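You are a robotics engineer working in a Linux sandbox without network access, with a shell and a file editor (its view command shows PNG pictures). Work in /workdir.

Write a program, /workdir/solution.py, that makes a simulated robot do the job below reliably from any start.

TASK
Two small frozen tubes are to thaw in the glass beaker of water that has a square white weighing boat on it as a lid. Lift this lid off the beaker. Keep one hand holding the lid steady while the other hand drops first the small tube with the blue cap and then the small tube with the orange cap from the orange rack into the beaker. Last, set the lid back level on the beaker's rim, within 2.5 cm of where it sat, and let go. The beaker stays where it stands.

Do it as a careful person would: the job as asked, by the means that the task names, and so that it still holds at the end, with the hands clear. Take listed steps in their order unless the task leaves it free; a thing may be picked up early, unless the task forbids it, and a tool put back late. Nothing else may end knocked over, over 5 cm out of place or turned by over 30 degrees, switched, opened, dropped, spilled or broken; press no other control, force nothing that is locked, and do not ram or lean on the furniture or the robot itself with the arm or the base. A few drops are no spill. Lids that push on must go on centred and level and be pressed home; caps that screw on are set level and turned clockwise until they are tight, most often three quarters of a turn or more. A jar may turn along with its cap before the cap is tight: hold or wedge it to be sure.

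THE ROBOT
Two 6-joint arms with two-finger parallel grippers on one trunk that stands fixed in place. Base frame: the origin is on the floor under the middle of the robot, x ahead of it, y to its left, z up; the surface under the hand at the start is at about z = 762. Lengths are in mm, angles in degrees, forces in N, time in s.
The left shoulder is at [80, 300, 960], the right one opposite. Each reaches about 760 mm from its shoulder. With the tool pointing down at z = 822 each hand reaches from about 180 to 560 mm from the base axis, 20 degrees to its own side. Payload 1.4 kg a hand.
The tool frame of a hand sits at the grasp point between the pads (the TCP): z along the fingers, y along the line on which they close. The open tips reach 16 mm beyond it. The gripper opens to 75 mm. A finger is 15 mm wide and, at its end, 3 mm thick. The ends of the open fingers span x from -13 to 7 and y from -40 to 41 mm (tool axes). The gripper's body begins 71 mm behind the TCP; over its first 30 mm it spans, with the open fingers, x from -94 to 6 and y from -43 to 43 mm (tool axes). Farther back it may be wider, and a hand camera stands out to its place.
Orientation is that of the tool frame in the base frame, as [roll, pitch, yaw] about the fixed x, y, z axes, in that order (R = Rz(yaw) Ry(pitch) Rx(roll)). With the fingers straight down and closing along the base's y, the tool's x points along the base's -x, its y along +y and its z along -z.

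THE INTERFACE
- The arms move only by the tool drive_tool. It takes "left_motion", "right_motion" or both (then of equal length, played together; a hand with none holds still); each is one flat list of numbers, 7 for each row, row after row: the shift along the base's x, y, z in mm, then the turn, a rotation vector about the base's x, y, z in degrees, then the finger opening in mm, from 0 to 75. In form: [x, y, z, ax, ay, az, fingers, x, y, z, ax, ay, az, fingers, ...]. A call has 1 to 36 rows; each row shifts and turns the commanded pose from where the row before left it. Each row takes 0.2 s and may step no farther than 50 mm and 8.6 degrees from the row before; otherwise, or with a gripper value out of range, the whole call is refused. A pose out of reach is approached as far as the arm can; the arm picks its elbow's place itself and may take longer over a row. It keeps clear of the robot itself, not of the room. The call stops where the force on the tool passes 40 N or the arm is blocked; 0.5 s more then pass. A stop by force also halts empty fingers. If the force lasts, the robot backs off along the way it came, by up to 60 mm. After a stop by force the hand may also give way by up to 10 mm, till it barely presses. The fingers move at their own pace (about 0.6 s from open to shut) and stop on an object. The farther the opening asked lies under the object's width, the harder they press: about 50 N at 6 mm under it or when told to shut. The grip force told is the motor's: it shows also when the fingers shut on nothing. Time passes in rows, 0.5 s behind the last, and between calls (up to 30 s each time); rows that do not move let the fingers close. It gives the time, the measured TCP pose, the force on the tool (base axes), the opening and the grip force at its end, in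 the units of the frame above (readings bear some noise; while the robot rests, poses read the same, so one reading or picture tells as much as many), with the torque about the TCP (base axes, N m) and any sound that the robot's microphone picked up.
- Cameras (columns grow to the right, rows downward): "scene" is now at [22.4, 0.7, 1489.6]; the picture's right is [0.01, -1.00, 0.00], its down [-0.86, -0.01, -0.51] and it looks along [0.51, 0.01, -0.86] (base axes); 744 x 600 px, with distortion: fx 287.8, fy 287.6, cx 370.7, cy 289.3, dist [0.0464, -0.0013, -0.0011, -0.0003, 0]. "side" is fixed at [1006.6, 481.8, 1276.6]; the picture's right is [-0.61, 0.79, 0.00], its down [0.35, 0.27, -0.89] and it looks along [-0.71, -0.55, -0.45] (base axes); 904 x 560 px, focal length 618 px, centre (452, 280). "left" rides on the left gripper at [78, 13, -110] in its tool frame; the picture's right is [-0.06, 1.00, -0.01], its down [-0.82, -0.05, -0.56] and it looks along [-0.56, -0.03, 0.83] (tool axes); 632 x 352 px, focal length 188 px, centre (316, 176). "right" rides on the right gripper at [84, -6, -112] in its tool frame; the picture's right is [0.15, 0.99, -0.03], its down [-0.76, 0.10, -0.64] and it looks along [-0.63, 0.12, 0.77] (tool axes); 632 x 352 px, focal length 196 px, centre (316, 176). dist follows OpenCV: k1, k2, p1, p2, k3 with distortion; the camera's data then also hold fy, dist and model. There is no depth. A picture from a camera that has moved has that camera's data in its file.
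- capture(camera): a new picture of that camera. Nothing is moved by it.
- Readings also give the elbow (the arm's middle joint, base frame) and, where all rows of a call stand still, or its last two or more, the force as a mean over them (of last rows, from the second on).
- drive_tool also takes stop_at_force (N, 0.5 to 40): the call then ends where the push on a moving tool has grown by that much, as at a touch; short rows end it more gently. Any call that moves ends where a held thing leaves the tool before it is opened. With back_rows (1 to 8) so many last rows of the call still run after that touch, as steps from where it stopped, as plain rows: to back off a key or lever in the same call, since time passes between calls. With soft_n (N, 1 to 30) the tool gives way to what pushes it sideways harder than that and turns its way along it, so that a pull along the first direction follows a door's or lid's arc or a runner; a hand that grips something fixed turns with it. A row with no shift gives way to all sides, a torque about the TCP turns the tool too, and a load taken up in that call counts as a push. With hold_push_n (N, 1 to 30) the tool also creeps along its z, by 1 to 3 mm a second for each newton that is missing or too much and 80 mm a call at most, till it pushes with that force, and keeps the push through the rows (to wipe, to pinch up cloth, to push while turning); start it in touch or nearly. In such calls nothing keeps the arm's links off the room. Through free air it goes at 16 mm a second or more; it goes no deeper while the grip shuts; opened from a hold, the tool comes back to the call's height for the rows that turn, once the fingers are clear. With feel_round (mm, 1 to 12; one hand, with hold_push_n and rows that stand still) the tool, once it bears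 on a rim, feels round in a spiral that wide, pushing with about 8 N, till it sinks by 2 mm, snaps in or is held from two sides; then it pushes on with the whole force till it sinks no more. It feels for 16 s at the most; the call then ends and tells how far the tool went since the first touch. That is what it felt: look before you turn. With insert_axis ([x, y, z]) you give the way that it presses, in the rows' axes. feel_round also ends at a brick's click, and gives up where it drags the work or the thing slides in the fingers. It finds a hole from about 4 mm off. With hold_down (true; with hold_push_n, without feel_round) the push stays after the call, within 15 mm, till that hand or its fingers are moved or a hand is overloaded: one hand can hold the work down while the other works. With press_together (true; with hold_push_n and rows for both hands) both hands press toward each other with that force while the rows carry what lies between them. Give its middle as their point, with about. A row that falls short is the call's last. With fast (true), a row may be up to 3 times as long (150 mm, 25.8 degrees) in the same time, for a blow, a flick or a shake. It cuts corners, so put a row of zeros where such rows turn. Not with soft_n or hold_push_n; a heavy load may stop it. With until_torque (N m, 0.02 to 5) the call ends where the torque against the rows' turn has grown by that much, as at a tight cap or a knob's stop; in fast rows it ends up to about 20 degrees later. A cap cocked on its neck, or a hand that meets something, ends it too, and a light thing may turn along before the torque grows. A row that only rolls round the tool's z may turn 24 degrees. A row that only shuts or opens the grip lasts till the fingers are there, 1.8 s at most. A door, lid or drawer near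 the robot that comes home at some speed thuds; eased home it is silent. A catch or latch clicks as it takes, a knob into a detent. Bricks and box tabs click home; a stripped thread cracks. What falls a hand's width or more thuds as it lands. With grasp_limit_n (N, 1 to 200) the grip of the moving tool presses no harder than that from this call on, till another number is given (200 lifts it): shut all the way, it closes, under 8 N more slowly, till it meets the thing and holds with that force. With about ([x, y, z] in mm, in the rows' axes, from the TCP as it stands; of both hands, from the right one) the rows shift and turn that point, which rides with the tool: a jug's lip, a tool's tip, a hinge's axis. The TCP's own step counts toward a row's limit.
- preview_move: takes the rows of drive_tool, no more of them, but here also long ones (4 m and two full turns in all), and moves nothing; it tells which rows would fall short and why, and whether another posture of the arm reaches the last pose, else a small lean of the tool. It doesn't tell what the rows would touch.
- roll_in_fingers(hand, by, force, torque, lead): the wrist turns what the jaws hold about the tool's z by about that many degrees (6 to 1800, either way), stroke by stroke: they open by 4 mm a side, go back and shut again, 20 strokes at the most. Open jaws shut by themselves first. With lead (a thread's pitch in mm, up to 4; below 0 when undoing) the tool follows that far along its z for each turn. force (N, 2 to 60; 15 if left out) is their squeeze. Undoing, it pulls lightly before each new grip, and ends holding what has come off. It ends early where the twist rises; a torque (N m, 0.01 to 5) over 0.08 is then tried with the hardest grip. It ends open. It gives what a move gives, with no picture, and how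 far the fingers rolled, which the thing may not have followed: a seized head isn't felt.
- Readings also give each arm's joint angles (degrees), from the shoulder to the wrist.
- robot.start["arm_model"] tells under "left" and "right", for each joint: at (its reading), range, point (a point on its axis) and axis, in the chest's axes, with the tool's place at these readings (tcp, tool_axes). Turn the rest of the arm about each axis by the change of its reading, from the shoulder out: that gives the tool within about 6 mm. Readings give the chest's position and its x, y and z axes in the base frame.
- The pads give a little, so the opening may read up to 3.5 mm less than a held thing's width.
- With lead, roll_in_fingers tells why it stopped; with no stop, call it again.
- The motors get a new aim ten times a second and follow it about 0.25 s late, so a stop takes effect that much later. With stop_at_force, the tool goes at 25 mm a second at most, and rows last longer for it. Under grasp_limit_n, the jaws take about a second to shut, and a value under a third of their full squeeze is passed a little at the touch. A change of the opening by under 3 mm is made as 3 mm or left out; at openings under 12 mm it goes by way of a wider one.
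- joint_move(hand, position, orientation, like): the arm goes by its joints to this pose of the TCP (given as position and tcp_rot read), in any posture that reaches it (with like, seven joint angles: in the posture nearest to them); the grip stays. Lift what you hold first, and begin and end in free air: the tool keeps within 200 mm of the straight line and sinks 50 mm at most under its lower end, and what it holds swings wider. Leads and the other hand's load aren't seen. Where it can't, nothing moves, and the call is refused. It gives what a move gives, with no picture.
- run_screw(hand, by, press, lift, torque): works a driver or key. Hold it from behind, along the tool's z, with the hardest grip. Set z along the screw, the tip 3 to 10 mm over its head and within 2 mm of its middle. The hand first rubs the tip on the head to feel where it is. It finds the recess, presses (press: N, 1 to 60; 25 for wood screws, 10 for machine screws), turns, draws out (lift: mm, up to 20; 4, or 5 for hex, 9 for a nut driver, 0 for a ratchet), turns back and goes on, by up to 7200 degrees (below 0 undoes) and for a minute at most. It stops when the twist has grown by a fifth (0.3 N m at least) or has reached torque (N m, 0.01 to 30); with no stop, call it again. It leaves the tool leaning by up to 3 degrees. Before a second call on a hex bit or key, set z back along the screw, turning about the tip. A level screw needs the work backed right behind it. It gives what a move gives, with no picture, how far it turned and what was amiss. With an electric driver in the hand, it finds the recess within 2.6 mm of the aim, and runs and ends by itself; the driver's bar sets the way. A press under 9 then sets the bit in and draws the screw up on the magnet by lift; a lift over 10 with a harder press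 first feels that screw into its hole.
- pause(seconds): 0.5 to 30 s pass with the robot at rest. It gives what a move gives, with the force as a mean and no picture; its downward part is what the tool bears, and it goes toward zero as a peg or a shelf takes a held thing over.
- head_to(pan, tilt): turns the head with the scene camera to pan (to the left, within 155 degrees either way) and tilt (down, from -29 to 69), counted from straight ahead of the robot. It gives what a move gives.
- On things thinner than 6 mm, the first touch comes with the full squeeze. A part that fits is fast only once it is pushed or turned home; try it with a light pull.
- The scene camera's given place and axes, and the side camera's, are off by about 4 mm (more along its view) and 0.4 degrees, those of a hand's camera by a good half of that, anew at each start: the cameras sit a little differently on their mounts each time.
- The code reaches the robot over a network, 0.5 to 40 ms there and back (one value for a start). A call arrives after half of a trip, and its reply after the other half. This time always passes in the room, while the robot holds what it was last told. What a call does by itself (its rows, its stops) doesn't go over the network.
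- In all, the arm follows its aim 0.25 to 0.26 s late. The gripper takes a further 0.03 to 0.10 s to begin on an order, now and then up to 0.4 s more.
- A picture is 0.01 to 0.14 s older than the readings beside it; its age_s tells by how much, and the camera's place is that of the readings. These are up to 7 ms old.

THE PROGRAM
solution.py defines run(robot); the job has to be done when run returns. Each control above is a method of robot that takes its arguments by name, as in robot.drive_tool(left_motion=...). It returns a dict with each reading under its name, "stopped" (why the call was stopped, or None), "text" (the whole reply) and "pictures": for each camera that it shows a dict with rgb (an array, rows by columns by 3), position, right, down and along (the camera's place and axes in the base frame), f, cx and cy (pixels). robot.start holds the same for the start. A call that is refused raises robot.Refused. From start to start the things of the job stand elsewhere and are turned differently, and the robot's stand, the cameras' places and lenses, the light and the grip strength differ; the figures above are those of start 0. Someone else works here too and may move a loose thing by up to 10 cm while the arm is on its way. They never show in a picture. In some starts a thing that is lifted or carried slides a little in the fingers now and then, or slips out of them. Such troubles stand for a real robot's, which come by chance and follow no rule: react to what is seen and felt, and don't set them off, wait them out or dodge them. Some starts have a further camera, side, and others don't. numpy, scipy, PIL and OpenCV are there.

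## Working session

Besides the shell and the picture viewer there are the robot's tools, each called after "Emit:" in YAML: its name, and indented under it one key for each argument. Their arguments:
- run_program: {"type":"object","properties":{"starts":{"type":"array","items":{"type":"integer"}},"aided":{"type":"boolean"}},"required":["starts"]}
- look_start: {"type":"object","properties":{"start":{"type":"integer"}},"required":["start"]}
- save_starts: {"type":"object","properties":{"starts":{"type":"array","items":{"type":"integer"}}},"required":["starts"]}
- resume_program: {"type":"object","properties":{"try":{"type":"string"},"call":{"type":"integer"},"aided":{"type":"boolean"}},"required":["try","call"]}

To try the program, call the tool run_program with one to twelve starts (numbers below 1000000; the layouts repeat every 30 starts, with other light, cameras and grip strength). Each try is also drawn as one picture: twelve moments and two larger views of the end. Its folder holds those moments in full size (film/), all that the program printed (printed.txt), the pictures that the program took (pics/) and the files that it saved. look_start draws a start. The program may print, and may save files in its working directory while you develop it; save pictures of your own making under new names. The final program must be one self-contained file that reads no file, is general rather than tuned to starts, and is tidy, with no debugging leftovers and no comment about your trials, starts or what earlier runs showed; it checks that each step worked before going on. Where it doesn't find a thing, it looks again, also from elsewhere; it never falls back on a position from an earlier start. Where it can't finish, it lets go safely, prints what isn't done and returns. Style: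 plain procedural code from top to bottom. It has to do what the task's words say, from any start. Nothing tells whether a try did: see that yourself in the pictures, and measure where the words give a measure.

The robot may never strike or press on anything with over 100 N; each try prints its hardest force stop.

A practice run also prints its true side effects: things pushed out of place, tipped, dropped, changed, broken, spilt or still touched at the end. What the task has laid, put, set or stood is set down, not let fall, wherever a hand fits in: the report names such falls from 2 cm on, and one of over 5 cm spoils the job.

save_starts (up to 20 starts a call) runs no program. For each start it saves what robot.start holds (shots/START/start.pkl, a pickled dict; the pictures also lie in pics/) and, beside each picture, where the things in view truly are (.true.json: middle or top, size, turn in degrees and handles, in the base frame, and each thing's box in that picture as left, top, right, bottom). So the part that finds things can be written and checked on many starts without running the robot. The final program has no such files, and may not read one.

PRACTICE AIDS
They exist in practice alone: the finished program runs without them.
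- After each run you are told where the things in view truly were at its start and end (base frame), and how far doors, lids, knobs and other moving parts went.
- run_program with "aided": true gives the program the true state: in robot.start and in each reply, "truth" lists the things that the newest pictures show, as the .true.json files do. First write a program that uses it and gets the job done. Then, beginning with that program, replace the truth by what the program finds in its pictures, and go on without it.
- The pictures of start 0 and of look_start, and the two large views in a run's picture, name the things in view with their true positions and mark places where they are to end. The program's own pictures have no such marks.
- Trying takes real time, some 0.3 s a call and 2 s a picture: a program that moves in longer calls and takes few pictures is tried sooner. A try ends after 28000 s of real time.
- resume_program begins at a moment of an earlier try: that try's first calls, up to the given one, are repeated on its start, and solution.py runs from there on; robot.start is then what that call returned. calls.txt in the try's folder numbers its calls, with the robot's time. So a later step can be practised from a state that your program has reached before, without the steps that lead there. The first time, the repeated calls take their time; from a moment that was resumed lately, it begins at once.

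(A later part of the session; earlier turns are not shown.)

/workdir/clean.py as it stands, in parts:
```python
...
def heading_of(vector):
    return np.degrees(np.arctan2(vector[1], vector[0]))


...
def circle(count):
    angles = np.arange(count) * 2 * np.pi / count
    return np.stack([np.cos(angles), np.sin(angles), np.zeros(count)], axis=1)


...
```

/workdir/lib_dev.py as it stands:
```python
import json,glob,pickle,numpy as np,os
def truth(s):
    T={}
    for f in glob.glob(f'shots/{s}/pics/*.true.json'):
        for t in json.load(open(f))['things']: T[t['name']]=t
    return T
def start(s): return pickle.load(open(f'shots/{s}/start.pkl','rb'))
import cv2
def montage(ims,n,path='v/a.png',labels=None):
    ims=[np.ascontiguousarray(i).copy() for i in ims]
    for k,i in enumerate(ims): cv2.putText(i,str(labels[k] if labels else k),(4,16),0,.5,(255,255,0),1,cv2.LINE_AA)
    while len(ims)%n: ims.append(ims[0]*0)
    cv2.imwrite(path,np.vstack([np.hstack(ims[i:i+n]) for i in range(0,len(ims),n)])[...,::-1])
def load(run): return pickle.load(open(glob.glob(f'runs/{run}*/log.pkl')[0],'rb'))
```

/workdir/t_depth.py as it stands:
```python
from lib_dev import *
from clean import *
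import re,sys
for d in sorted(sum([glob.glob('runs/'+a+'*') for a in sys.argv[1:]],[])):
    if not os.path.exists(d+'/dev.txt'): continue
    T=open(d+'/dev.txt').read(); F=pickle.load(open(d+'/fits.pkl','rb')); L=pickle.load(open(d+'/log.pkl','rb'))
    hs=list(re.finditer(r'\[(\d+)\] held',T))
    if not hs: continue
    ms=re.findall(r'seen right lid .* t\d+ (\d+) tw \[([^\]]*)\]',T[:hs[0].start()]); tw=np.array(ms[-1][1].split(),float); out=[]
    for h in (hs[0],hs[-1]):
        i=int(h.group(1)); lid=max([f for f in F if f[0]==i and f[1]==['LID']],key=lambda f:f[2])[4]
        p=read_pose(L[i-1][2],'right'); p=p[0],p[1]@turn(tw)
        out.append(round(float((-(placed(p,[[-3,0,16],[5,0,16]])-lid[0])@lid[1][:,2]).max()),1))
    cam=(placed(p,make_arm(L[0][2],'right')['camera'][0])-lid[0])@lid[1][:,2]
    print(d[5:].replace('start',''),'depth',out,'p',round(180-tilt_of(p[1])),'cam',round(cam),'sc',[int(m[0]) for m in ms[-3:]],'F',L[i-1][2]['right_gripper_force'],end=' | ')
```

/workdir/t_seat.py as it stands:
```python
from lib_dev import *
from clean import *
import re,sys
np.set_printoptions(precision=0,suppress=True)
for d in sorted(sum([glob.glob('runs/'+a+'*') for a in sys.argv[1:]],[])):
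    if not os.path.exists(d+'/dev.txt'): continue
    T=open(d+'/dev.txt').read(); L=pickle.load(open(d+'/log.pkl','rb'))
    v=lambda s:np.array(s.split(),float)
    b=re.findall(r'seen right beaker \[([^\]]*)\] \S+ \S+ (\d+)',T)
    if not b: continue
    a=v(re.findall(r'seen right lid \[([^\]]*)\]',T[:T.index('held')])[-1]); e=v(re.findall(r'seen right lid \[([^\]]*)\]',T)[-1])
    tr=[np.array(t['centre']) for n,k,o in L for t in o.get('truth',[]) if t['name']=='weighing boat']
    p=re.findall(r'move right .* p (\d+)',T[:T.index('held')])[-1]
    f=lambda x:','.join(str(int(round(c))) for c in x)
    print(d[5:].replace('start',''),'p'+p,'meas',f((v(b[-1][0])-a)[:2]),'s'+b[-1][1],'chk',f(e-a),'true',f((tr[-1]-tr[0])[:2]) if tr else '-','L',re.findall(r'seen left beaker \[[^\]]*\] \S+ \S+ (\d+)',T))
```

Emit:
run_program:
  starts: [121,126,128,134,138,139,120,123]

```text
start 121: the program ran to its end; ended at 125 s after 69 calls; force stops 0; side effects: none; picture: runs/015_start121/film.png
truly, at the start (base frame, mm): weighing boat middle [551.0, -101.0, 855.0], turned 128.0 degrees; frozen buffer tube middle [540.0, 146.0, 778.0], turned 51.0 degrees; salt beaker middle [551.0, -101.0, 800.0], turned 128.0 degrees; master mix tube middle [563.0, 104.0, 778.0], turned -91.0 degrees; library tube cap middle [379.0, 290.0, 803.0], turned -24.0 degrees; fresh tube cap middle [412.0, 326.0, 803.0], turned -60.0 degrees; cell suspension tube cap middle [415.0, 258.0, 803.0], turned -30.0 degrees; digest tube cap middle [447.0, 293.0, 803.0], turned -66.0 degrees; dna tube cap middle [344.0, 323.0, 803.0], turned -68.0 degrees; bead tube cap middle [376.0, 358.0, 803.0], turned -54.0 degrees; library tube middle [379.0, 290.0, 778.0], turned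 -24.0 degrees; fresh tube middle [412.0, 326.0, 778.0], turned -60.0 degrees; sample rack middle [404.0, 300.0, 768.0], turned -43.0 degrees; cell suspension tube middle [415.0, 258.0, 778.0], turned -30.0 degrees; digest tube middle [447.0, 293.0, 778.0], turned -66.0 degrees; dna tube middle [344.0, 323.0, 778.0], turned -68.0 degrees
truly, at the end (base frame, mm): weighing boat middle [552.0, -99.0, 855.0], turned 127.0 degrees; frozen buffer tube middle [546.0, -112.0, 764.0], turned -137.0 degrees; salt beaker middle [551.0, -101.0, 800.0], turned 128.0 degrees; master mix tube middle [561.0, -96.0, 764.0], turned -125.0 degrees; dna tube cap middle [344.0, 323.0, 803.0], turned -68.0 degrees; bead tube cap middle [376.0, 358.0, 803.0], turned -54.0 degrees; library tube cap middle [379.0, 290.0, 803.0], turned -24.0 degrees; fresh tube cap middle [412.0, 326.0, 803.0], turned -60.0 degrees; dna tube middle [344.0, 323.0, 778.0], turned -68.0 degrees; bead tube middle [376.0, 358.0, 778.0], turned -54.0 degrees; library tube middle [379.0, 290.0, 778.0], turned -24.0 degrees; cell suspension tube cap middle [415.0, 258.0, 803.0], turned -30.0 degrees; fresh tube middle [412.0, 326.0, 778.0], turned -60.0 degrees; digest tube cap middle [447.0, 293.0, 803.0], turned -66.0 degrees; sample rack middle [404.0, 300.0, 768.0], turned -43.0 degrees; cell suspension tube middle [415.0, 258.0, 778.0], turned -30.0 degrees
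Done: both tubes are in the beaker, and the lid is back on it.

start 126: the program ran to its end; ended at 121 s after 69 calls; force stops 0; side effects: none; picture: runs/015_start126/film.png
truly, at the start (base frame, mm): weighing boat middle [579.0, -138.0, 860.0], turned -77.0 degrees; frozen buffer tube middle [484.0, 227.0, 784.0], turned 167.0 degrees; salt beaker middle [579.0, -138.0, 805.0], turned -77.0 degrees; master mix tube middle [521.0, 195.0, 784.0], turned 19.0 degrees; water blank tube cap middle [448.0, 258.0, 808.0], turned -66.0 degrees; cell suspension tube cap middle [357.0, 354.0, 808.0], turned -26.0 degrees; primer tube cap middle [480.0, 294.0, 808.0], turned -52.0 degrees; water blank tube middle [448.0, 258.0, 784.0], turned -66.0 degrees; digest tube cap middle [387.0, 391.0, 808.0], turned -62.0 degrees; cell suspension tube middle [357.0, 354.0, 784.0], turned -26.0 degrees; primer tube middle [480.0, 294.0, 784.0], turned -52.0 degrees; frozen buffer tube cap middle [484.0, 227.0, 808.0], turned 167.0 degrees; library tube cap middle [320.0, 385.0, 808.0], turned -20.0 degrees; digest tube middle [387.0, 391.0, 784.0], turned -62.0 degrees; light balance tube cap middle [516.0, 263.0, 808.0], turned -58.0 degrees; fresh tube cap middle [350.0, 422.0, 808.0], turned -56.0 degrees
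truly, at the end (base frame, mm): weighing boat middle [576.0, -139.0, 860.0], turned -76.0 degrees; frozen buffer tube middle [582.0, -148.0, 770.0], turned -114.0 degrees; salt beaker middle [579.0, -138.0, 805.0], turned -77.0 degrees; master mix tube middle [571.0, -140.0, 780.0], turned 24.0 degrees; library tube cap middle [320.0, 385.0, 808.0], turned -20.0 degrees; cell suspension tube cap middle [357.0, 354.0, 808.0], turned -26.0 degrees; dna tube cap middle [282.0, 415.0, 808.0], turned -64.0 degrees; fresh tube cap middle [350.0, 422.0, 808.0], turned -56.0 degrees; digest tube cap middle [387.0, 391.0, 808.0], turned -62.0 degrees; bead tube cap middle [313.0, 452.0, 808.0], turned -50.0 degrees; library tube middle [320.0, 385.0, 784.0], turned -20.0 degrees; cell suspension tube middle [357.0, 354.0, 784.0], turned -26.0 degrees; dna tube middle [282.0, 415.0, 784.0], turned -64.0 degrees; sample rack middle [344.0, 395.0, 773.0], turned -39.0 degrees; fresh tube middle [350.0, 422.0, 784.0], turned -56.0 degrees; digest tube middle [387.0, 391.0, 784.0], turned -62.0 degrees
truly, parts that move: small tip box lid turns from 0 (shut) to 115 (open) degrees: -0 at the start, -0 to -0 on the way, -0 at the end; top tube drawer slides from 0 (shut) to 440 (open) mm: 0 at the start, 0 to 0 on the way, 0 at the end
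Done: both tubes are in the beaker, and the lid is back on it.

start 128: the program ran to its end; ended at 132 s after 74 calls; force stops 0; side effects: none; picture: runs/015_start128/film.png
truly, at the start (base frame, mm): weighing boat middle [674.0, -3.0, 853.0], turned 74.0 degrees; frozen buffer tube middle [561.0, 302.0, 777.0], turned -134.0 degrees; salt beaker middle [674.0, -3.0, 798.0], turned 74.0 degrees; master mix tube middle [591.0, 264.0, 777.0], turned 171.0 degrees; cell suspension tube cap middle [441.0, 403.0, 801.0], turned -25.0 degrees; library tube cap middle [403.0, 433.0, 801.0], turned -19.0 degrees; water blank tube cap middle [531.0, 339.0, 801.0], turned -76.0 degrees; dna tube cap middle [365.0, 462.0, 801.0], turned -63.0 degrees; cell suspension tube middle [441.0, 403.0, 777.0], turned -25.0 degrees; frozen buffer tube cap middle [561.0, 302.0, 801.0], turned -134.0 degrees; library tube middle [403.0, 433.0, 777.0], turned -19.0 degrees; water blank tube middle [531.0, 339.0, 777.0], turned -76.0 degrees; dna tube middle [365.0, 462.0, 777.0], turned -63.0 degrees; master mix tube cap middle [591.0, 264.0, 801.0], turned 171.0 degrees; digest tube cap middle [471.0, 441.0, 801.0], turned -61.0 degrees; fresh tube cap middle [433.0, 471.0, 801.0], turned -55.0 degrees
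truly, at the end (base frame, mm): weighing boat middle [675.0, -3.0, 853.0], turned 75.0 degrees; frozen buffer tube middle [683.0, -1.0, 763.0], turned 42.0 degrees; salt beaker middle [674.0, -3.0, 798.0], turned 74.0 degrees; master mix tube middle [679.0, -13.0, 769.0], turned 160.0 degrees; dna tube cap middle [365.0, 462.0, 801.0], turned -63.0 degrees; library tube cap middle [403.0, 433.0, 801.0], turned -19.0 degrees; cell suspension tube cap middle [441.0, 403.0, 801.0], turned -25.0 degrees; dna tube middle [365.0, 462.0, 777.0], turned -63.0 degrees; library tube middle [403.0, 433.0, 777.0], turned -19.0 degrees; bead tube cap middle [395.0, 500.0, 801.0], turned -49.0 degrees; fresh tube cap middle [433.0, 471.0, 801.0], turned -55.0 degrees; used tip pot middle [246.0, 526.0, 803.0], turned -41.0 degrees; cell suspension tube middle [441.0, 403.0, 777.0], turned -25.0 degrees; digest tube cap middle [471.0, 441.0, 801.0], turned -61.0 degrees; sample rack middle [427.0, 444.0, 766.0], turned -38.0 degrees; bead tube middle [395.0, 500.0, 777.0], turned -49.0 degrees
truly, parts that move: small tip box lid turns from 0 (shut) to 115 (open) degrees: -0 at the start, -0 to -0 on the way, -0 at the end; mini spinner power switch turns from 0 (shut) to 22 (open) degrees: 22 at the start, 22 to 22 on the way, 22 at the end; medium tip box lid turns from 0 (shut) to 115 (open) degrees: 105.1 at the start, 105.1 to 105.1 on the way, 105.1 at the end; block heater heat dial turns from 0 (shut) to 240 (open) degrees: 0 at the start, 0 to 0 on the way, 0 at the end; block heater power switch turns from 0 (shut) to 22 (open) degrees: -0 at the start, -0 to -0 on the way, -0 at the end; top tube drawer slides from 0 (shut) to 440 (open) mm: 0 at the start, 0 to 0 on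 the way, 0 at the end
Done: both tubes are in the beaker, and the lid is back on it.

start 134: the program ran to its end; ended at 120 s after 67 calls; force stops 0; side effects: none; picture: runs/015_start134/film.png
truly, at the start (base frame, mm): weighing boat middle [615.0, -134.0, 865.0], turned -83.0 degrees; frozen buffer tube middle [533.0, 190.0, 789.0], turned -5.0 degrees; salt beaker middle [615.0, -134.0, 810.0], turned -83.0 degrees; master mix tube middle [562.0, 152.0, 789.0], turned -7.0 degrees; cell suspension tube cap middle [428.0, 334.0, 814.0], turned -35.0 degrees; library tube cap middle [396.0, 369.0, 814.0], turned -29.0 degrees; cell suspension tube middle [428.0, 334.0, 789.0], turned -35.0 degrees; digest tube cap middle [464.0, 366.0, 814.0], turned -71.0 degrees; library tube middle [396.0, 369.0, 789.0], turned -29.0 degrees; fresh tube cap middle [432.0, 401.0, 814.0], turned -65.0 degrees; dna tube cap middle [364.0, 405.0, 814.0], turned -73.0 degrees; sample rack middle [422.0, 377.0, 778.0], turned -48.0 degrees; digest tube middle [464.0, 366.0, 789.0], turned -71.0 degrees; fresh tube middle [432.0, 401.0, 789.0], turned -65.0 degrees; dna tube middle [364.0, 405.0, 789.0], turned -73.0 degrees; water blank tube cap middle [503.0, 228.0, 814.0], turned -78.0 degrees
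truly, at the end (base frame, mm): weighing boat middle [615.0, -132.0, 865.0], turned -83.0 degrees; frozen buffer tube middle [614.0, -145.0, 775.0], turned -118.0 degrees; salt beaker middle [615.0, -135.0, 810.0], turned -83.0 degrees; master mix tube middle [622.0, -127.0, 775.0], turned 65.0 degrees; dna tube cap middle [364.0, 405.0, 814.0], turned -73.0 degrees; library tube cap middle [396.0, 369.0, 814.0], turned -29.0 degrees; cell suspension tube cap middle [428.0, 334.0, 814.0], turned -35.0 degrees; bead tube cap middle [400.0, 437.0, 814.0], turned -59.0 degrees; dna tube middle [364.0, 405.0, 789.0], turned -73.0 degrees; fresh tube cap middle [432.0, 401.0, 814.0], turned -65.0 degrees; library tube middle [396.0, 369.0, 789.0], turned -29.0 degrees; digest tube cap middle [464.0, 366.0, 814.0], turned -71.0 degrees; cell suspension tube middle [428.0, 334.0, 789.0], turned -35.0 degrees; bead tube middle [400.0, 437.0, 789.0], turned -59.0 degrees; sample rack middle [422.0, 377.0, 778.0], turned -48.0 degrees; fresh tube middle [432.0, 401.0, 789.0], turned -65.0 degrees
truly, parts that move: small tip box lid turns from 0 (shut) to 115 (open) degrees: -0 at the start, -0 to -0 on the way, -0 at the end
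Done: both tubes are in the beaker, and the lid is back on it.

start 138: the program ran to its end; ended at 125 s after 68 calls; force stops 0; side effects: none; picture: runs/015_start138/film.png
truly, at the start (base frame, mm): weighing boat middle [639.0, -177.0, 864.0], turned 57.0 degrees; frozen buffer tube middle [591.0, 158.0, 788.0], turned 174.0 degrees; salt beaker middle [639.0, -177.0, 809.0], turned 57.0 degrees; master mix tube middle [630.0, 130.0, 788.0], turned -162.0 degrees; library tube cap middle [413.0, 305.0, 813.0], turned -16.0 degrees; dna tube cap middle [374.0, 333.0, 813.0], turned -60.0 degrees; cell suspension tube cap middle [453.0, 278.0, 813.0], turned -22.0 degrees; fresh tube cap middle [441.0, 345.0, 813.0], turned -52.0 degrees; library tube middle [413.0, 305.0, 788.0], turned -16.0 degrees; bead tube cap middle [402.0, 372.0, 813.0], turned -46.0 degrees; dna tube middle [374.0, 333.0, 788.0], turned -60.0 degrees; digest tube cap middle [480.0, 317.0, 813.0], turned -58.0 degrees; cell suspension tube middle [453.0, 278.0, 788.0], turned -22.0 degrees; sample rack middle [437.0, 318.0, 777.0], turned -35.0 degrees; fresh tube middle [441.0, 345.0, 788.0], turned -52.0 degrees; bead tube middle [402.0, 372.0, 788.0], turned -46.0 degrees
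truly, at the end (base frame, mm): weighing boat middle [639.0, -175.0, 864.0], turned 57.0 degrees; frozen buffer tube middle [638.0, -180.0, 774.0], turned 54.0 degrees; salt beaker middle [639.0, -177.0, 809.0], turned 57.0 degrees; master mix tube middle [651.0, -172.0, 774.0], turned -139.0 degrees; dna tube cap middle [374.0, 333.0, 813.0], turned -60.0 degrees; bead tube cap middle [402.0, 372.0, 813.0], turned -46.0 degrees; library tube cap middle [413.0, 305.0, 813.0], turned -16.0 degrees; dna tube middle [374.0, 333.0, 788.0], turned -60.0 degrees; used tip pot middle [322.0, 478.0, 815.0], turned -38.0 degrees; fresh tube cap middle [441.0, 345.0, 813.0], turned -52.0 degrees; bead tube middle [402.0, 372.0, 788.0], turned -46.0 degrees; library tube middle [413.0, 305.0, 788.0], turned -16.0 degrees; cell suspension tube cap middle [453.0, 278.0, 813.0], turned -22.0 degrees; fresh tube middle [441.0, 345.0, 788.0], turned -52.0 degrees; digest tube cap middle [480.0, 317.0, 813.0], turned -58.0 degrees; sample rack middle [437.0, 318.0, 777.0], turned -35.0 degrees
truly, parts that move: small tip box lid turns from 0 (shut) to 115 (open) degrees: -0 at the start, -0 to -0 on the way, -0 at the end
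Done: both tubes are in the beaker, and the lid is back on it.

start 139: the program ran to its end; ended at 126 s after 69 calls; force stops 0; side effects: none; picture: runs/015_start139/film.png
truly, at the start (base frame, mm): weighing boat middle [634.0, -141.0, 850.0], turned -101.0 degrees; frozen buffer tube middle [537.0, 183.0, 774.0], turned 142.0 degrees; salt beaker middle [634.0, -141.0, 795.0], turned -101.0 degrees; master mix tube middle [567.0, 146.0, 774.0], turned -21.0 degrees; cell suspension tube cap middle [422.0, 306.0, 798.0], turned -34.0 degrees; library tube cap middle [389.0, 341.0, 798.0], turned -28.0 degrees; water blank tube cap middle [507.0, 221.0, 798.0], turned -76.0 degrees; cell suspension tube middle [422.0, 306.0, 774.0], turned -34.0 degrees; frozen buffer tube cap middle [537.0, 183.0, 798.0], turned 142.0 degrees; dna tube cap middle [356.0, 375.0, 798.0], turned -72.0 degrees; library tube middle [389.0, 341.0, 774.0], turned -28.0 degrees; water blank tube middle [507.0, 221.0, 774.0], turned -76.0 degrees; digest tube cap middle [457.0, 338.0, 798.0], turned -70.0 degrees; master mix tube cap middle [567.0, 146.0, 798.0], turned -21.0 degrees; dna tube middle [356.0, 375.0, 774.0], turned -72.0 degrees; fresh tube cap middle [424.0, 373.0, 798.0], turned -64.0 degrees
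truly, at the end (base frame, mm): weighing boat middle [632.0, -142.0, 850.0], turned -101.0 degrees; frozen buffer tube middle [631.0, -151.0, 760.0], turned 45.0 degrees; salt beaker middle [634.0, -141.0, 795.0], turned -101.0 degrees; master mix tube middle [639.0, -141.0, 760.0], turned 40.0 degrees; dna tube cap middle [356.0, 375.0, 798.0], turned -72.0 degrees; library tube cap middle [389.0, 341.0, 798.0], turned -28.0 degrees; bead tube cap middle [391.0, 408.0, 798.0], turned -58.0 degrees; dna tube middle [356.0, 375.0, 774.0], turned -72.0 degrees; fresh tube cap middle [424.0, 373.0, 798.0], turned -64.0 degrees; cell suspension tube cap middle [422.0, 306.0, 798.0], turned -34.0 degrees; library tube middle [389.0, 341.0, 774.0], turned -28.0 degrees; bead tube middle [391.0, 408.0, 774.0], turned -58.0 degrees; digest tube cap middle [457.0, 338.0, 798.0], turned -70.0 degrees; fresh tube middle [424.0, 373.0, 774.0], turned -64.0 degrees; cell suspension tube middle [422.0, 306.0, 774.0], turned -34.0 degrees; sample rack middle [415.0, 348.0, 763.0], turned -47.0 degrees
truly, parts that move: small tip box lid turns from 0 (shut) to 115 (open) degrees: -0 at the start, -0 to -0 on the way, -0 at the end
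Done: both tubes are in the beaker, and the lid is back on it.

start 120: the program ran to its end; ended at 132 s after 72 calls; force stops 0; side effects: none; picture: runs/015_start120/film.png
truly, at the start (base frame, mm): weighing boat middle [518.0, -221.0, 862.0], turned 52.0 degrees; frozen buffer tube middle [640.0, 209.0, 786.0], turned 75.0 degrees; salt beaker middle [518.0, -221.0, 807.0], turned 52.0 degrees; master mix tube middle [643.0, 161.0, 786.0], turned -96.0 degrees; cell suspension tube cap middle [627.0, 372.0, 810.0], turned -71.0 degrees; water blank tube cap middle [636.0, 257.0, 810.0], turned -111.0 degrees; cell suspension tube middle [627.0, 372.0, 786.0], turned -71.0 degrees; water blank tube middle [636.0, 257.0, 786.0], turned -111.0 degrees; library tube cap middle [623.0, 419.0, 810.0], turned -65.0 degrees; frozen buffer tube cap middle [640.0, 209.0, 810.0], turned 75.0 degrees; library tube middle [623.0, 419.0, 786.0], turned -65.0 degrees; master mix tube cap middle [643.0, 161.0, 810.0], turned -96.0 degrees; sample rack middle [648.0, 410.0, 775.0], turned -84.0 degrees; digest tube cap middle [675.0, 376.0, 810.0], turned -107.0 degrees; primer tube cap middle [684.0, 260.0, 810.0], turned -97.0 degrees; digest tube middle [675.0, 376.0, 786.0], turned -107.0 degrees
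truly, at the end (base frame, mm): weighing boat middle [522.0, -220.0, 862.0], turned 52.0 degrees; frozen buffer tube middle [511.0, -232.0, 772.0], turned 31.0 degrees; salt beaker middle [518.0, -221.0, 807.0], turned 52.0 degrees; master mix tube middle [528.0, -214.0, 772.0], turned -119.0 degrees; frozen buffer tube cap middle [498.0, -211.0, 772.0], turned 31.0 degrees; master mix tube cap middle [507.0, -201.0, 772.0], turned -119.0 degrees; cell suspension tube cap middle [627.0, 372.0, 810.0], turned -71.0 degrees; library tube cap middle [623.0, 419.0, 810.0], turned -65.0 degrees; cell suspension tube middle [627.0, 372.0, 786.0], turned -71.0 degrees; water blank tube cap middle [634.0, 257.0, 810.0], turned -111.0 degrees; library tube middle [623.0, 419.0, 786.0], turned -65.0 degrees; water blank tube middle [634.0, 257.0, 786.0], turned -111.0 degrees; sample rack middle [648.0, 410.0, 775.0], turned -84.0 degrees; digest tube cap middle [675.0, 376.0, 810.0], turned -107.0 degrees; digest tube middle [675.0, 376.0, 786.0], turned -107.0 degrees; primer tube cap middle [682.0, 260.0, 810.0], turned -97.0 degrees
truly, parts that move: top tube drawer slides from 0 (shut) to 440 (open) mm: 0 at the start, 0 to 0 on the way, 0 at the end; small tip box lid turns from 0 (shut) to 115 (open) degrees: -0 at the start, -0 to -0 on the way, -0 at the end; medium tip box lid turns from 0 (shut) to 115 (open) degrees: 105.1 at the start, 105.1 to 105.1 on the way, 105.1 at the end; large tip box lid turns from 0 (shut) to 115 (open) degrees: 105.2 at the start, 105.2 to 105.2 on the way, 105.2 at the end; small pipette tip ejector slides from 0 (shut) to 7 (open) mm: -0 at the start, -0 to -0 on the way, -0 at the end
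Done: both tubes are in the beaker, and the lid is back on it.

start 123: the program ran to its end; ended at 147 s after 77 calls; force stops 0; side effects: none; picture: runs/015_start123/film.png
truly, at the start (base frame, mm): weighing boat middle [598.0, -131.0, 866.0], turned 178.0 degrees; frozen buffer tube middle [663.0, 28.0, 789.0], turned 40.0 degrees; salt beaker middle [598.0, -131.0, 811.0], turned 178.0 degrees; master mix tube middle [670.0, -19.0, 789.0], turned -50.0 degrees; cell suspension tube cap middle [622.0, 198.0, 814.0], turned -99.0 degrees; library tube cap middle [640.0, 242.0, 814.0], turned -93.0 degrees; cell suspension tube middle [622.0, 198.0, 789.0], turned -99.0 degrees; library tube middle [640.0, 242.0, 789.0], turned -93.0 degrees; dna tube cap middle [658.0, 286.0, 814.0], turned -137.0 degrees; dna tube middle [658.0, 286.0, 789.0], turned -137.0 degrees; used tip pot middle [656.0, 387.0, 816.0], turned -84.0 degrees; sample rack middle [658.0, 222.0, 779.0], turned -112.0 degrees; small pipette tip middle [670.0, -377.0, 791.0], turned 14.0 degrees; digest tube cap middle [666.0, 179.0, 814.0], turned -135.0 degrees; fresh tube cap middle [685.0, 224.0, 814.0], turned -129.0 degrees; digest tube middle [666.0, 179.0, 789.0], turned -135.0 degrees
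truly, at the end (base frame, mm): weighing boat middle [599.0, -131.0, 866.0], turned 178.0 degrees; frozen buffer tube middle [604.0, -142.0, 775.0], turned -87.0 degrees; salt beaker middle [598.0, -131.0, 811.0], turned 178.0 degrees; master mix tube middle [601.0, -129.0, 775.0], turned -94.0 degrees; cell suspension tube cap middle [622.0, 198.0, 814.0], turned -99.0 degrees; library tube cap middle [640.0, 242.0, 814.0], turned -93.0 degrees; used tip pot middle [656.0, 387.0, 816.0], turned -84.0 degrees; dna tube cap middle [658.0, 286.0, 814.0], turned -137.0 degrees; frozen buffer tube cap middle [579.0, -143.0, 776.0], turned -87.0 degrees; cell suspension tube middle [622.0, 198.0, 789.0], turned -99.0 degrees; library tube middle [640.0, 242.0, 789.0], turned -93.0 degrees; master mix tube cap middle [576.0, -127.0, 776.0], turned -94.0 degrees; dna tube middle [658.0, 286.0, 789.0], turned -137.0 degrees; small pipette tip middle [670.0, -377.0, 791.0], turned 14.0 degrees
truly, parts that move: small tip box lid turns from 0 (shut) to 115 (open) degrees: -0 at the start, -0 to -0 on the way, -0 at the end; top tube drawer slides from 0 (shut) to 440 (open) mm: 0 at the start, 0 to 0 on the way, 0 at the end
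Setback: the left hand does not see the rack
Setback: the left hand does not see the rack
Done: both tubes are in the beaker, and the lid is back on it.
```

```bash
cd /workdir && cat show.py | head -40; cat runs/015_start123/dev.txt | cut -c1-200; python3 t_seat.py 015; python3 t_depth.py 015
```

```text
from lib_dev import *
import sys
from clean import *
# usage: show.py run [calls...]
run=sys.argv[1]; L=load(run); F=pickle.load(open(glob.glob(f'runs/{run}*/fits.pkl')[0],'rb'))
want=[int(a) for a in sys.argv[2:]]; ims=[];lab=[]
first=min(f[0] for f in F if f[1]==['LID']); lid=max([f for f in F if f[1]==['LID'] and f[0]==first],key=lambda f:f[2])[4][0]
W,H=380,280
for i,(n,k,o) in enumerate(L):
    if n!='capture' or (want and i not in want): continue
    c=k['camera']; p=o['pictures'][c]; v=make_view(p)
    if c=='side': m=project(v,lid); K=1.3*np.linalg.norm(lid-v['position'])/p['f']
    elif c=='scene': m=project(v,lid+[0,60,-60]); K=.6*900/p['f']
    else: m=np.array([310,105]); K=-1.35
    im=cv2.warpAffine(p['rgb'],np.array([[K,0,W/2-K*m[0]],[0,K,H/2-K*m[1]]]),(W,H),flags=cv2.INTER_CUBIC)
    for kind in set(str(f[1]) for f in F if f[0]==i):
        f=max([f for f in F if f[0]==i and str(f[1])==kind],key=lambda f:f[2])
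        for u in (f[3]-m)*K+[W/2,H/2]: cv2.circle(im,(int(u[0]*8),int(u[1]*8)),5,(0,255,0),-1,cv2.LINE_AA,3)
    ims.append(im); lab.append(f'{i} {c}')
montage(ims,min(5,len(ims)),labels=lab)
[1] move left 3.1 to [294.8 349.8 1012. ] p 15 err [-0.9 -0.7 0. ] w 75.0
[2] move right 6.0 to [294.8 -350. 1012. ] p 15 err [-0.7 -0.1 1. ] w 75.0
[4] survey rack [703.3 15.6 788. ] y99 t0 [98, 47, 53, 54]
[5] survey lid [611. -136.6 872. ] y88 t0 [98, 51, 50, 44]
[7] move right 12.9 to [572.6 -147.9 937. ] p 25 err [1.2 -1.4 4.8] w 75.0
[8] seen right lid [602.5 -126.3 883.3] y86 t0 95 tw [1.6 3.9 0.3] [23, 95, 20, 18]
[9] move right 16.9 to [596.6 -182. 924.4] p 31 err [-0.9 0.9 -3.3] w 33.0
[10] seen right lid [602.4 -131.5 884.6] y87 t0 98 tw [2.3 3.5 0.9] [98, 99, 34, 36, 29]
[11] move right 19.1 to [597.4 -178.3 904.6] p 31 err [-1.3 -0.9 -1.1] w 33.0
[12] seen right lid [601.9 -130.9 884.8] y87 t0 98 tw [2.3 3. 1. ] [98, 98, 96, 92, 31]
[13] move right 21.5 to [597.7 -169.1 884.6] p 31 err [-0.4 -0.7 0. ] w 33.0
[14] seen right lid [602. -128.7 884.1] y87 t0 80 tw [2.4 3.2 0.9] [80, 81, 36, 40, 33]
[15] move right 23.3 to [597.7 -166.9 883.9] p 31 err [0.3 0.1 -0.6] w 33.0
[16] fingers right (0.0,) 2.4 13.2
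[17] move right 28.2 to [597.9 -167. 913. ] p 31 err [0.2 0. -2. ] w 2.4
[18] held [601.3 -129.1 914.3] y86 t1 [3.2 36.2 11.5] [82, 74, 62, 46, 20, 23, 21]
[19] move right 31.8 to [627.2 -299.6 911.4] p 29 err [-0.1 1.5 -6.2] w 2.4
[20] move left 37.1 to [625.6 50. 900. ] p 40 err [0.5 -0.6 1.8] w 75.0
[21] SETBACK the left hand does not see the rack [39, 28, 35, 23]
[22] move left 42.8 to [294.8 349.8 1012. ] p 15 err [-1.5 -0.3 0.3] w 75.0
[23] survey rack [703.3 15.6 788. ] y99 t0 [98, 68, 53, 47]
[24] move left 48.5 to [611.8 56. 915. ] p 38 err [1.1 1.1 0.6] w 75.0
[25] SETBACK the left hand does not see the rack [39, 29, 36, 19]
[26] move left 54.0 to [294.8 349.8 1012. ] p 15 err [-1.7 -0.8 -0.1] w 75.0
[27] survey rack [703.3 15.6 788. ] y99 t0 [98, 67, 54, 47]
[28] move left 59.4 to [598.1 62.1 930. ] p 38 err [0.7 0.6 1. ] w 75.0
[29] seen left rack [682.7 24.2 799.7] y101 t0 86 tw [-1.4 1.5 1.4] [77, 34, 21, 86]
[29] caps [(60, 24, 0, 1), (12, 24, 46, 0), (60, -24, 0, 0), (-36, 24, 0, 62), (12, -24, 0, 0), (-36, -24, 0, 2)]
[30] move left 62.3 to [638.3 39.5 862.8] p 45 err [-1.2 -1.5 1.3] w 40.6
[31] seen left rack [681.2 21.1 799.9] y101 t0 78 tw [-1.9 1.6 1.5] [78, 78, 47, 22, 20]
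[32] move left 64.8 to [644.7 32.9 841.6] p 45 err [-0.2 0.1 -0.5] w 36.0
[33] seen left rack [680.9 19.9 799.7] y101 t0 78 tw [-2. 1.6 1.5] [78, 78, 43, 19, 20]
[34] move left 67.4 to [651.8 28.4 821. ] p 45 err [-0.1 -0.1 -0.8] w 36.0
[35] seen left rack [680.8 19. 800.3] y101 t0 74 tw [-2.1 1.7 1.5] [74, 75, 22, 21, 15]
[36] fingers left (0.0,) 11.4 16.3
[37] move left 73.3 to [651.8 28.8 859.7] p 45 err [-0.3 2. -6.1] w 11.4
[38] move left 77.9 to [500.9 -55.8 968.7] p 35 err [-0.8 -0.8 -0.8] w 11.4
[39] seen left beaker [594.3 -124.7 863.5] y6 t0 67 tw [-2.1 1.7 1.5] [67, 66, 14]
[40] move left 81.1 to [591. -114.2 933.5] p 62 err [-1.3 0.8 -2.8] w 11.4
[41] move left 83.8 to [591. -114.2 878.8] p 62 err [-0.3 -0.2 0.2] w 11.4
[43] fingers left (24.0,) 24.4 0.1
[44] move left 87.4 to [591. -114.2 933.5] p 62 err [0.6 -1.3 -2.8] w 24.4
[45] move left 90.2 to [516. -62.5 938.5] p 35 err [0.2 -0.4 -3.1] w 75.0
[46] in water blue True
[47] move left 93.1 to [589.7 60.3 942.3] p 35 err [1. -0.8 0.9] w 75.0
[48] seen left rack [682.6 26.2 800.4] y101 t0 90 tw [-1.9 1.6 1.4] [90, 61, 17, 37]
[48] caps [(60, 24, 0, 2), (60, -24, 0, 0), (-36, 24, 0, 61), (12, -24, 0, 0), (-36, -24, 0, 3)]
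[49] move left 96.3 to [648.2 -4.6 863.1] p 50 err [-0. -0. 1.7] w 36.1
[50] seen left rack [678.4 19.6 799.6] y101 t0 80 tw [-2.1 1.7 1.7] [80, 83, 28, 25, 82]
[51] move left 98.8 to [651.6 -15. 841. ] p 50 err [0.1 0.2 2.4] w 36.1
[52] seen left rack [678.6 20.7 799.8] y101 t0 83 tw [-2.1 1.7 1.7] [83, 83, 12, 48, 44]
[53] move left 101.3 to [659.1 -17.7 820.7] p 50 err [1.1 -0.7 3.5] w 36.1
[54] move left 102.8 to [659.1 -17.7 820.7] p 50 err [0.6 0.3 2.2] w 36.1
[55] seen left rack [678.7 20.1 799.8] y101 t0 71 tw [-2.2 1.8 1.7] [71, 72, 14, 56, 30]
[56] fingers left (0.0,) 11.8 19.1
[57] move left 108.5 to [660.1 -17.8 863.8] p 50 err [-0.4 1.3 -4.3] w 11.8
[58] move left 112.9 to [504.2 -53.2 968.5] p 35 err [-0.2 0.6 0.7] w 11.8
[59] seen left beaker [594.3 -124.9 863.5] y-5 t0 69 tw [-2.2 1.8 1.7] [69, 14, 10]
[60] move left 116.5 to [584.5 -122.3 933.5] p 68 err [0.5 0.4 1.9] w 11.8
[61] move left 119.2 to [584.5 -122.3 883.7] p 68 err [0.4 -0.5 2.3] w 11.8
[63] fingers left (24.0,) 23.8 0.2
[64] move left 122.8 to [584.5 -122.3 933.5] p 68 err [-0.6 1.3 -3.4] w 23.8
[65] move left 125.6 to [516. -62.7 938.5] p 35 err [-0.7 -0.4 1.7] w 74.9
[66] in water orange True
[67] move left 131.0 to [294.8 349.8 1012. ] p 15 err [0.2 -0.2 0.6] w 74.9
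[68] move right 134.4 to [598.7 -166.6 911.4] p 29 err [-0.5 0.7 -3.8] w 2.4
[69] held [601.5 -127.5 909.5] y87 t1 [3.4 36.4 12.4] [78, 59, 64, 52, 15, 22, 25]
[69] seen right beaker [602. -128.5 863.7] y3 t0 65 tw [2.4 3.2 0.9] [78, 59, 64, 52, 15, 22, 25, 65, 39, 20]
[70] move right 136.4 to [598.6 -167.1 892.5] p 30 err [-0.2 -1.2 -2. ] w 2.4
[71] held [602.4 -129.3 891.7] y87 t0 [3.1 36.9 13. ] [83, 59, 73, 55, 20, 25, 25]
[72] move right 138.1 to [598. -167.7 882.9] p 29 err [1.3 0.4 0.2] w 2.4
[73] held [603.7 -128.4 884.5] y87 t1 [2.6 36.9 13. ] [83, 60, 74, 58, 17, 23, 27]
[74] fingers right (32.0,) 32.4 0.0
[75] move right 142.8 to [573.6 -191.7 955.1] p 30 err [0.5 0.4 -2.4] w 32.4
[76] seen right lid [601.8 -131.7 884.5] y-3 t0 100 tw [2.4 3.2 0.9] [100, 62, 99, 25]
[77] move right 147.1 to [294.8 -350. 1012. ] p 15 err [-2.1 1.2 0. ] w 75.0
015_120 p24 meas -2,-2 s73 chk 1,-1,1 true - L ['78', '67']
015_121 p23 meas -1,0 s85 chk -3,3,1 true - L ['84', '75']
015_123 p31 meas 0,0 s65 chk 0,-3,0 true - L ['67', '69']
015_126 p41 meas 0,-1 s51 chk -2,-1,0 true - L ['67', '50']
015_128 p47 meas 2,0 s68 chk 2,0,-1 true - L ['75', '80']
015_134 p41 meas 3,0 s47 chk -1,-1,0 true - L ['76', '63']
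015_138 p32 meas 0,1 s80 chk -3,2,0 true - L ['72', '69']
015_139 p35 meas 0,1 s65 chk -2,-1,0 true - L ['81', '79']
015_120 depth [18.5, 11.4] p 23 cam 95 sc [85, 80, 87] F 16.8 | 015_121 depth [15.5, 11.1] p 22 cam 105 sc [89, 91, 93] F 17.1 | 015_123 depth [18.2, 16.7] p 30 cam 64 sc [98, 98, 80] F 12.9 | 015_126 depth [14.9, 14.9] p 40 cam 34 sc [89, 93, 76] F 12.0 | 015_128 depth [14.2, 14.6] p 47 cam 20 sc [92, 85, 78] F 12.3 | 015_134 depth [13.8, 7.4] p 40 cam 47 sc [98, 100, 81] F 13.1 | 015_138 depth [14.0, 14.0] p 30 cam 65 sc [96, 95, 94] F 16.9 | 015_139 depth [15.1, 14.7] p 35 cam 52 sc [98, 97, 89] F 13.9 | 
```

```bash
cd /workdir && python3 - <<'E'
from lib_dev import *
from clean import *
L=load('015_start123'); F=pickle.load(open('runs/015_start123/fits.pkl','rb'))
ims=[]
for i in (21,25,29,4):
    n,k,o=L[i]; p=o['pictures'][k['camera']]; im=p['rgb'].copy()
    im=cv2.resize(im,None,fx=1.5,fy=1.5,interpolation=cv2.INTER_CUBIC)
    for j,f in enumerate([f for f in F if f[0]==i]):
        print(i,f[2],f[4][0],heading_of(f[4][1][:,0]))
        for u in f[3]*1.5+.25: cv2.circle(im,(int(u[0]*8),int(u[1]*8)),6,[(0,255,0),(0,0,255),(255,0,255),(0,255,255)][j%4],-1,cv2.LINE_AA,3)
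    ims.append(im[:528,:948])
montage(ims,2)
E
```

```text
21 0.3941588107642477 [691.03097669 -16.88125263 795.6157727 ] 105.77658651907312
21 0.27739411466583774 [707.8086098  -65.64902209 782.84348432] 146.72298848221521
21 0.3491489563913708 [728.3318685  -80.93717986 784.4606781 ] 146.96379410998935
21 0.23129626928868377 [746.01636959 -49.64441606 786.70404074] 14.780990466780258
25 0.3932694745654533 [692.8251305  -19.83298519 795.77340591] 106.57485540517364
25 0.2911281044701142 [711.82808832 -66.52547476 781.26452668] 146.8871487521598
25 0.36296993615156575 [700.54152508 -49.77004739 782.6238242 ] -170.31135917102594
25 0.18885691441276467 [690.04354134 -33.97118906 784.55113032] 125.8458978283946
29 0.7665345797055403 [684.05477197   7.58186041 794.61814592] 103.36363291340491
29 0.335503635580214 [703.73630516 -63.20321125 780.48512476] 146.95964620976665
29 0.20565136653174085 [743.14695647 -70.493493   784.46296295] 164.52554798383437
29 0.8625415828861008 [682.67468931  24.1946366  799.72246211] 101.34942697609375
4 0.9819077184545663 [703.3022076   15.63381855 788.00597086] 99.42292294333005
4 0.47325936016330283 [675.36501793 -26.21777265 788.00012702] 8.200488580936105
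4 0.5286516117066111 [743.65551781 -16.39440037 788.00052422] 8.501359875074108
4 0.5375433820061501 [696.47601673  59.78939623 788.00148912] 98.83354405049438
```

View /workdir/v/a.png

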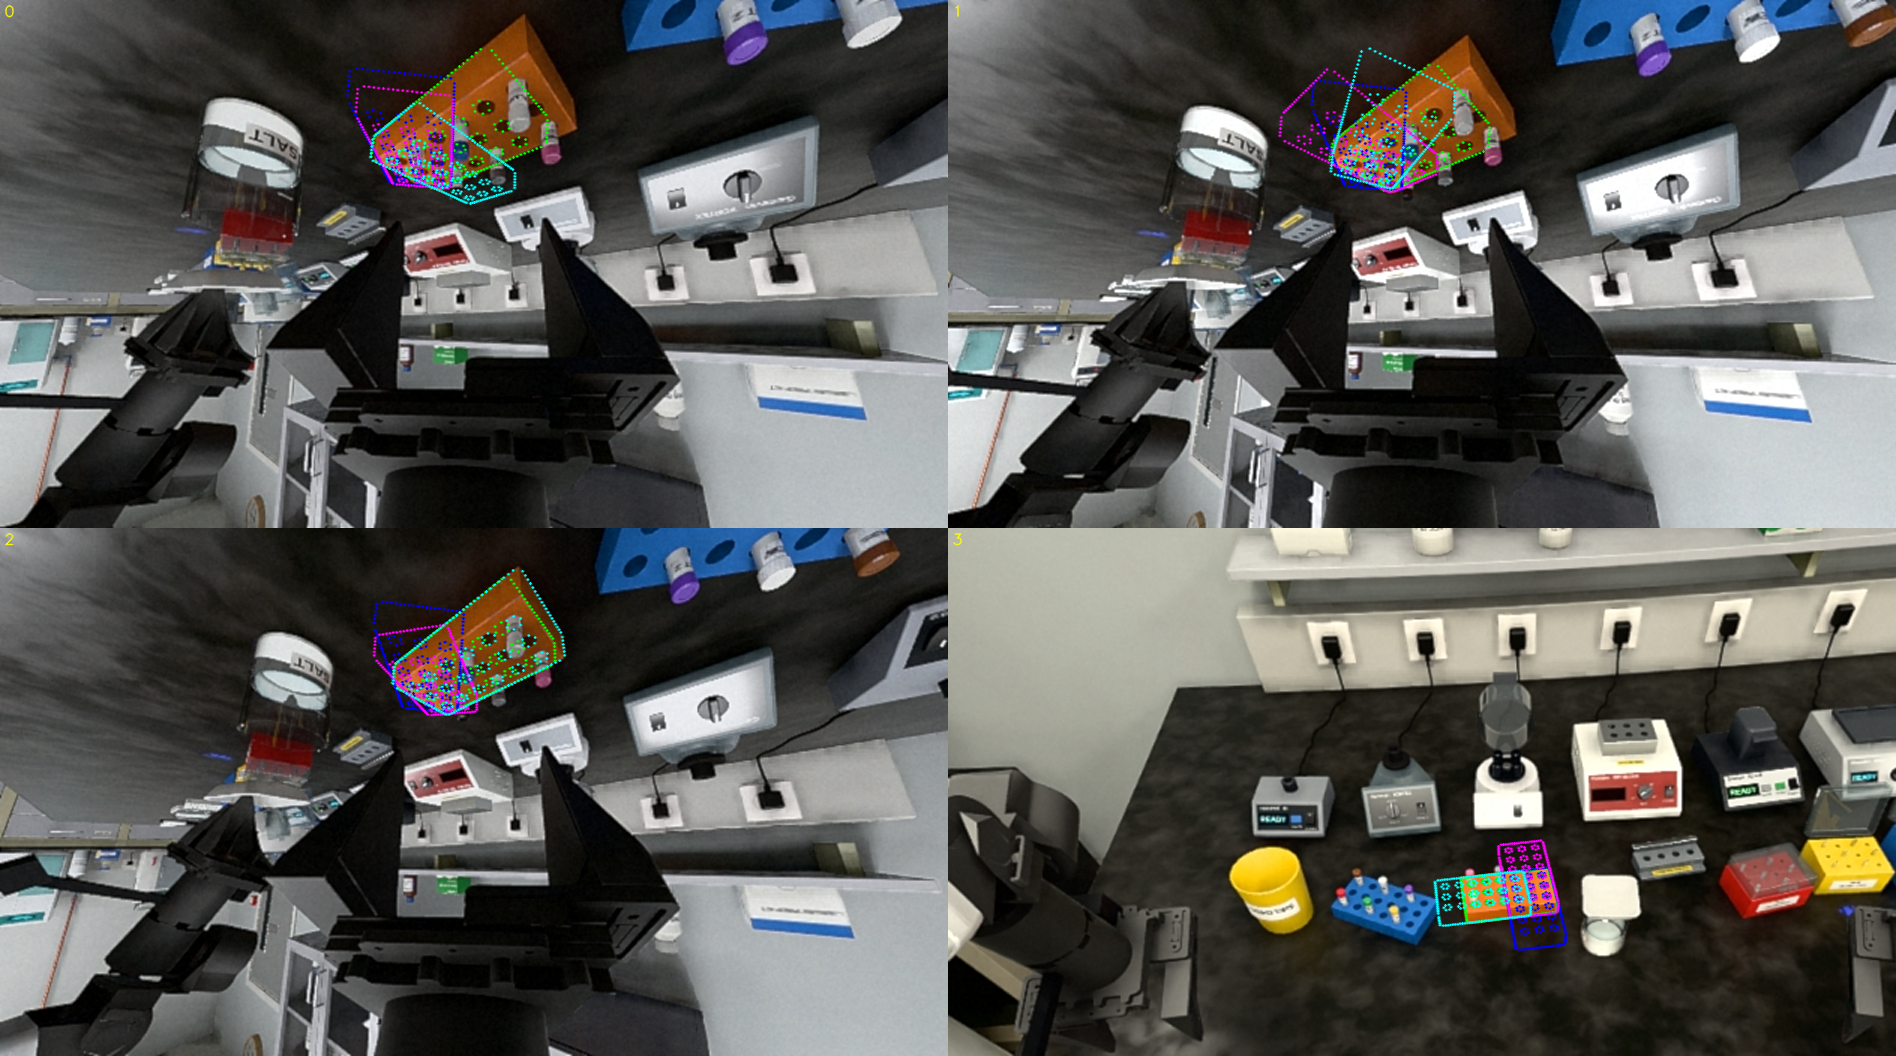

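```bash
cd /workdir && cat lib_dev.py ed.py; ls runs | tr '\n' ' '; nproc
```

```text
import json,glob,pickle,numpy as np,os
def truth(s):
    T={}
    for f in glob.glob(f'shots/{s}/pics/*.true.json'):
        for t in json.load(open(f))['things']: T[t['name']]=t
    return T
def start(s): return pickle.load(open(f'shots/{s}/start.pkl','rb'))
import cv2
def montage(ims,n,path='v/a.png',labels=None):
    ims=[np.ascontiguousarray(i).copy() for i in ims]
    for k,i in enumerate(ims): cv2.putText(i,str(labels[k] if labels else k),(4,16),0,.5,(255,255,0),1,cv2.LINE_AA)
    while len(ims)%n: ims.append(ims[0]*0)
    cv2.imwrite(path,np.vstack([np.hstack(ims[i:i+n]) for i in range(0,len(ims),n)])[...,::-1])
def load(run): return pickle.load(open(glob.glob(f'runs/{run}*/log.pkl')[0],'rb'))
import re
def sub(path,old,new):
    path='src/'+path; s=open(path).read(); assert s.count(old)==1,(path,old,s.count(old)); open(path,'w').write(s.replace(old,new))
def func(path,name,new):
    path='src/'+path; s=open(path).read()
    a=s.index('def %s('%name); m=re.search(r'\n\n\n(?=\S)|\n*\Z',s[a:]); open(path,'w').write(s[:a]+new.strip('\n')+s[a+m.start():])
A,B,C,D,E,F='a_geometry.py','b_vision.py','c_motion.py','d_looking.py','e_planning.py','f_job.py'
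002_start0 003_start1 003_start2 004_start9 005_start0 005_start1 005_start16 005_start18 005_start2 005_start3 005_start5 005_start8 006_start10 006_start11 006_start12 006_start13 006_start14 006_start15 006_start17 006_start19 006_start3 006_start4 006_start6 006_start7 007_start31 007_start37 007_start38 007_start46 008_start1235 008_start303 008_start31 008_start38 008_start4512 008_start5416 008_start70009 008_start900018 009_start60 009_start65 009_start67 009_start68 009_start79 010_start67 011_start61 011_start63 011_start67 011_start70 011_start75 011_start79 012_start61 012_start64 012_start66 012_start79 013_start101 013_start104 013_start92 013_start98 014_start101 015_start120 015_start121 015_start123 015_start126 015_start128 015_start134 015_start138 015_start139 2
```

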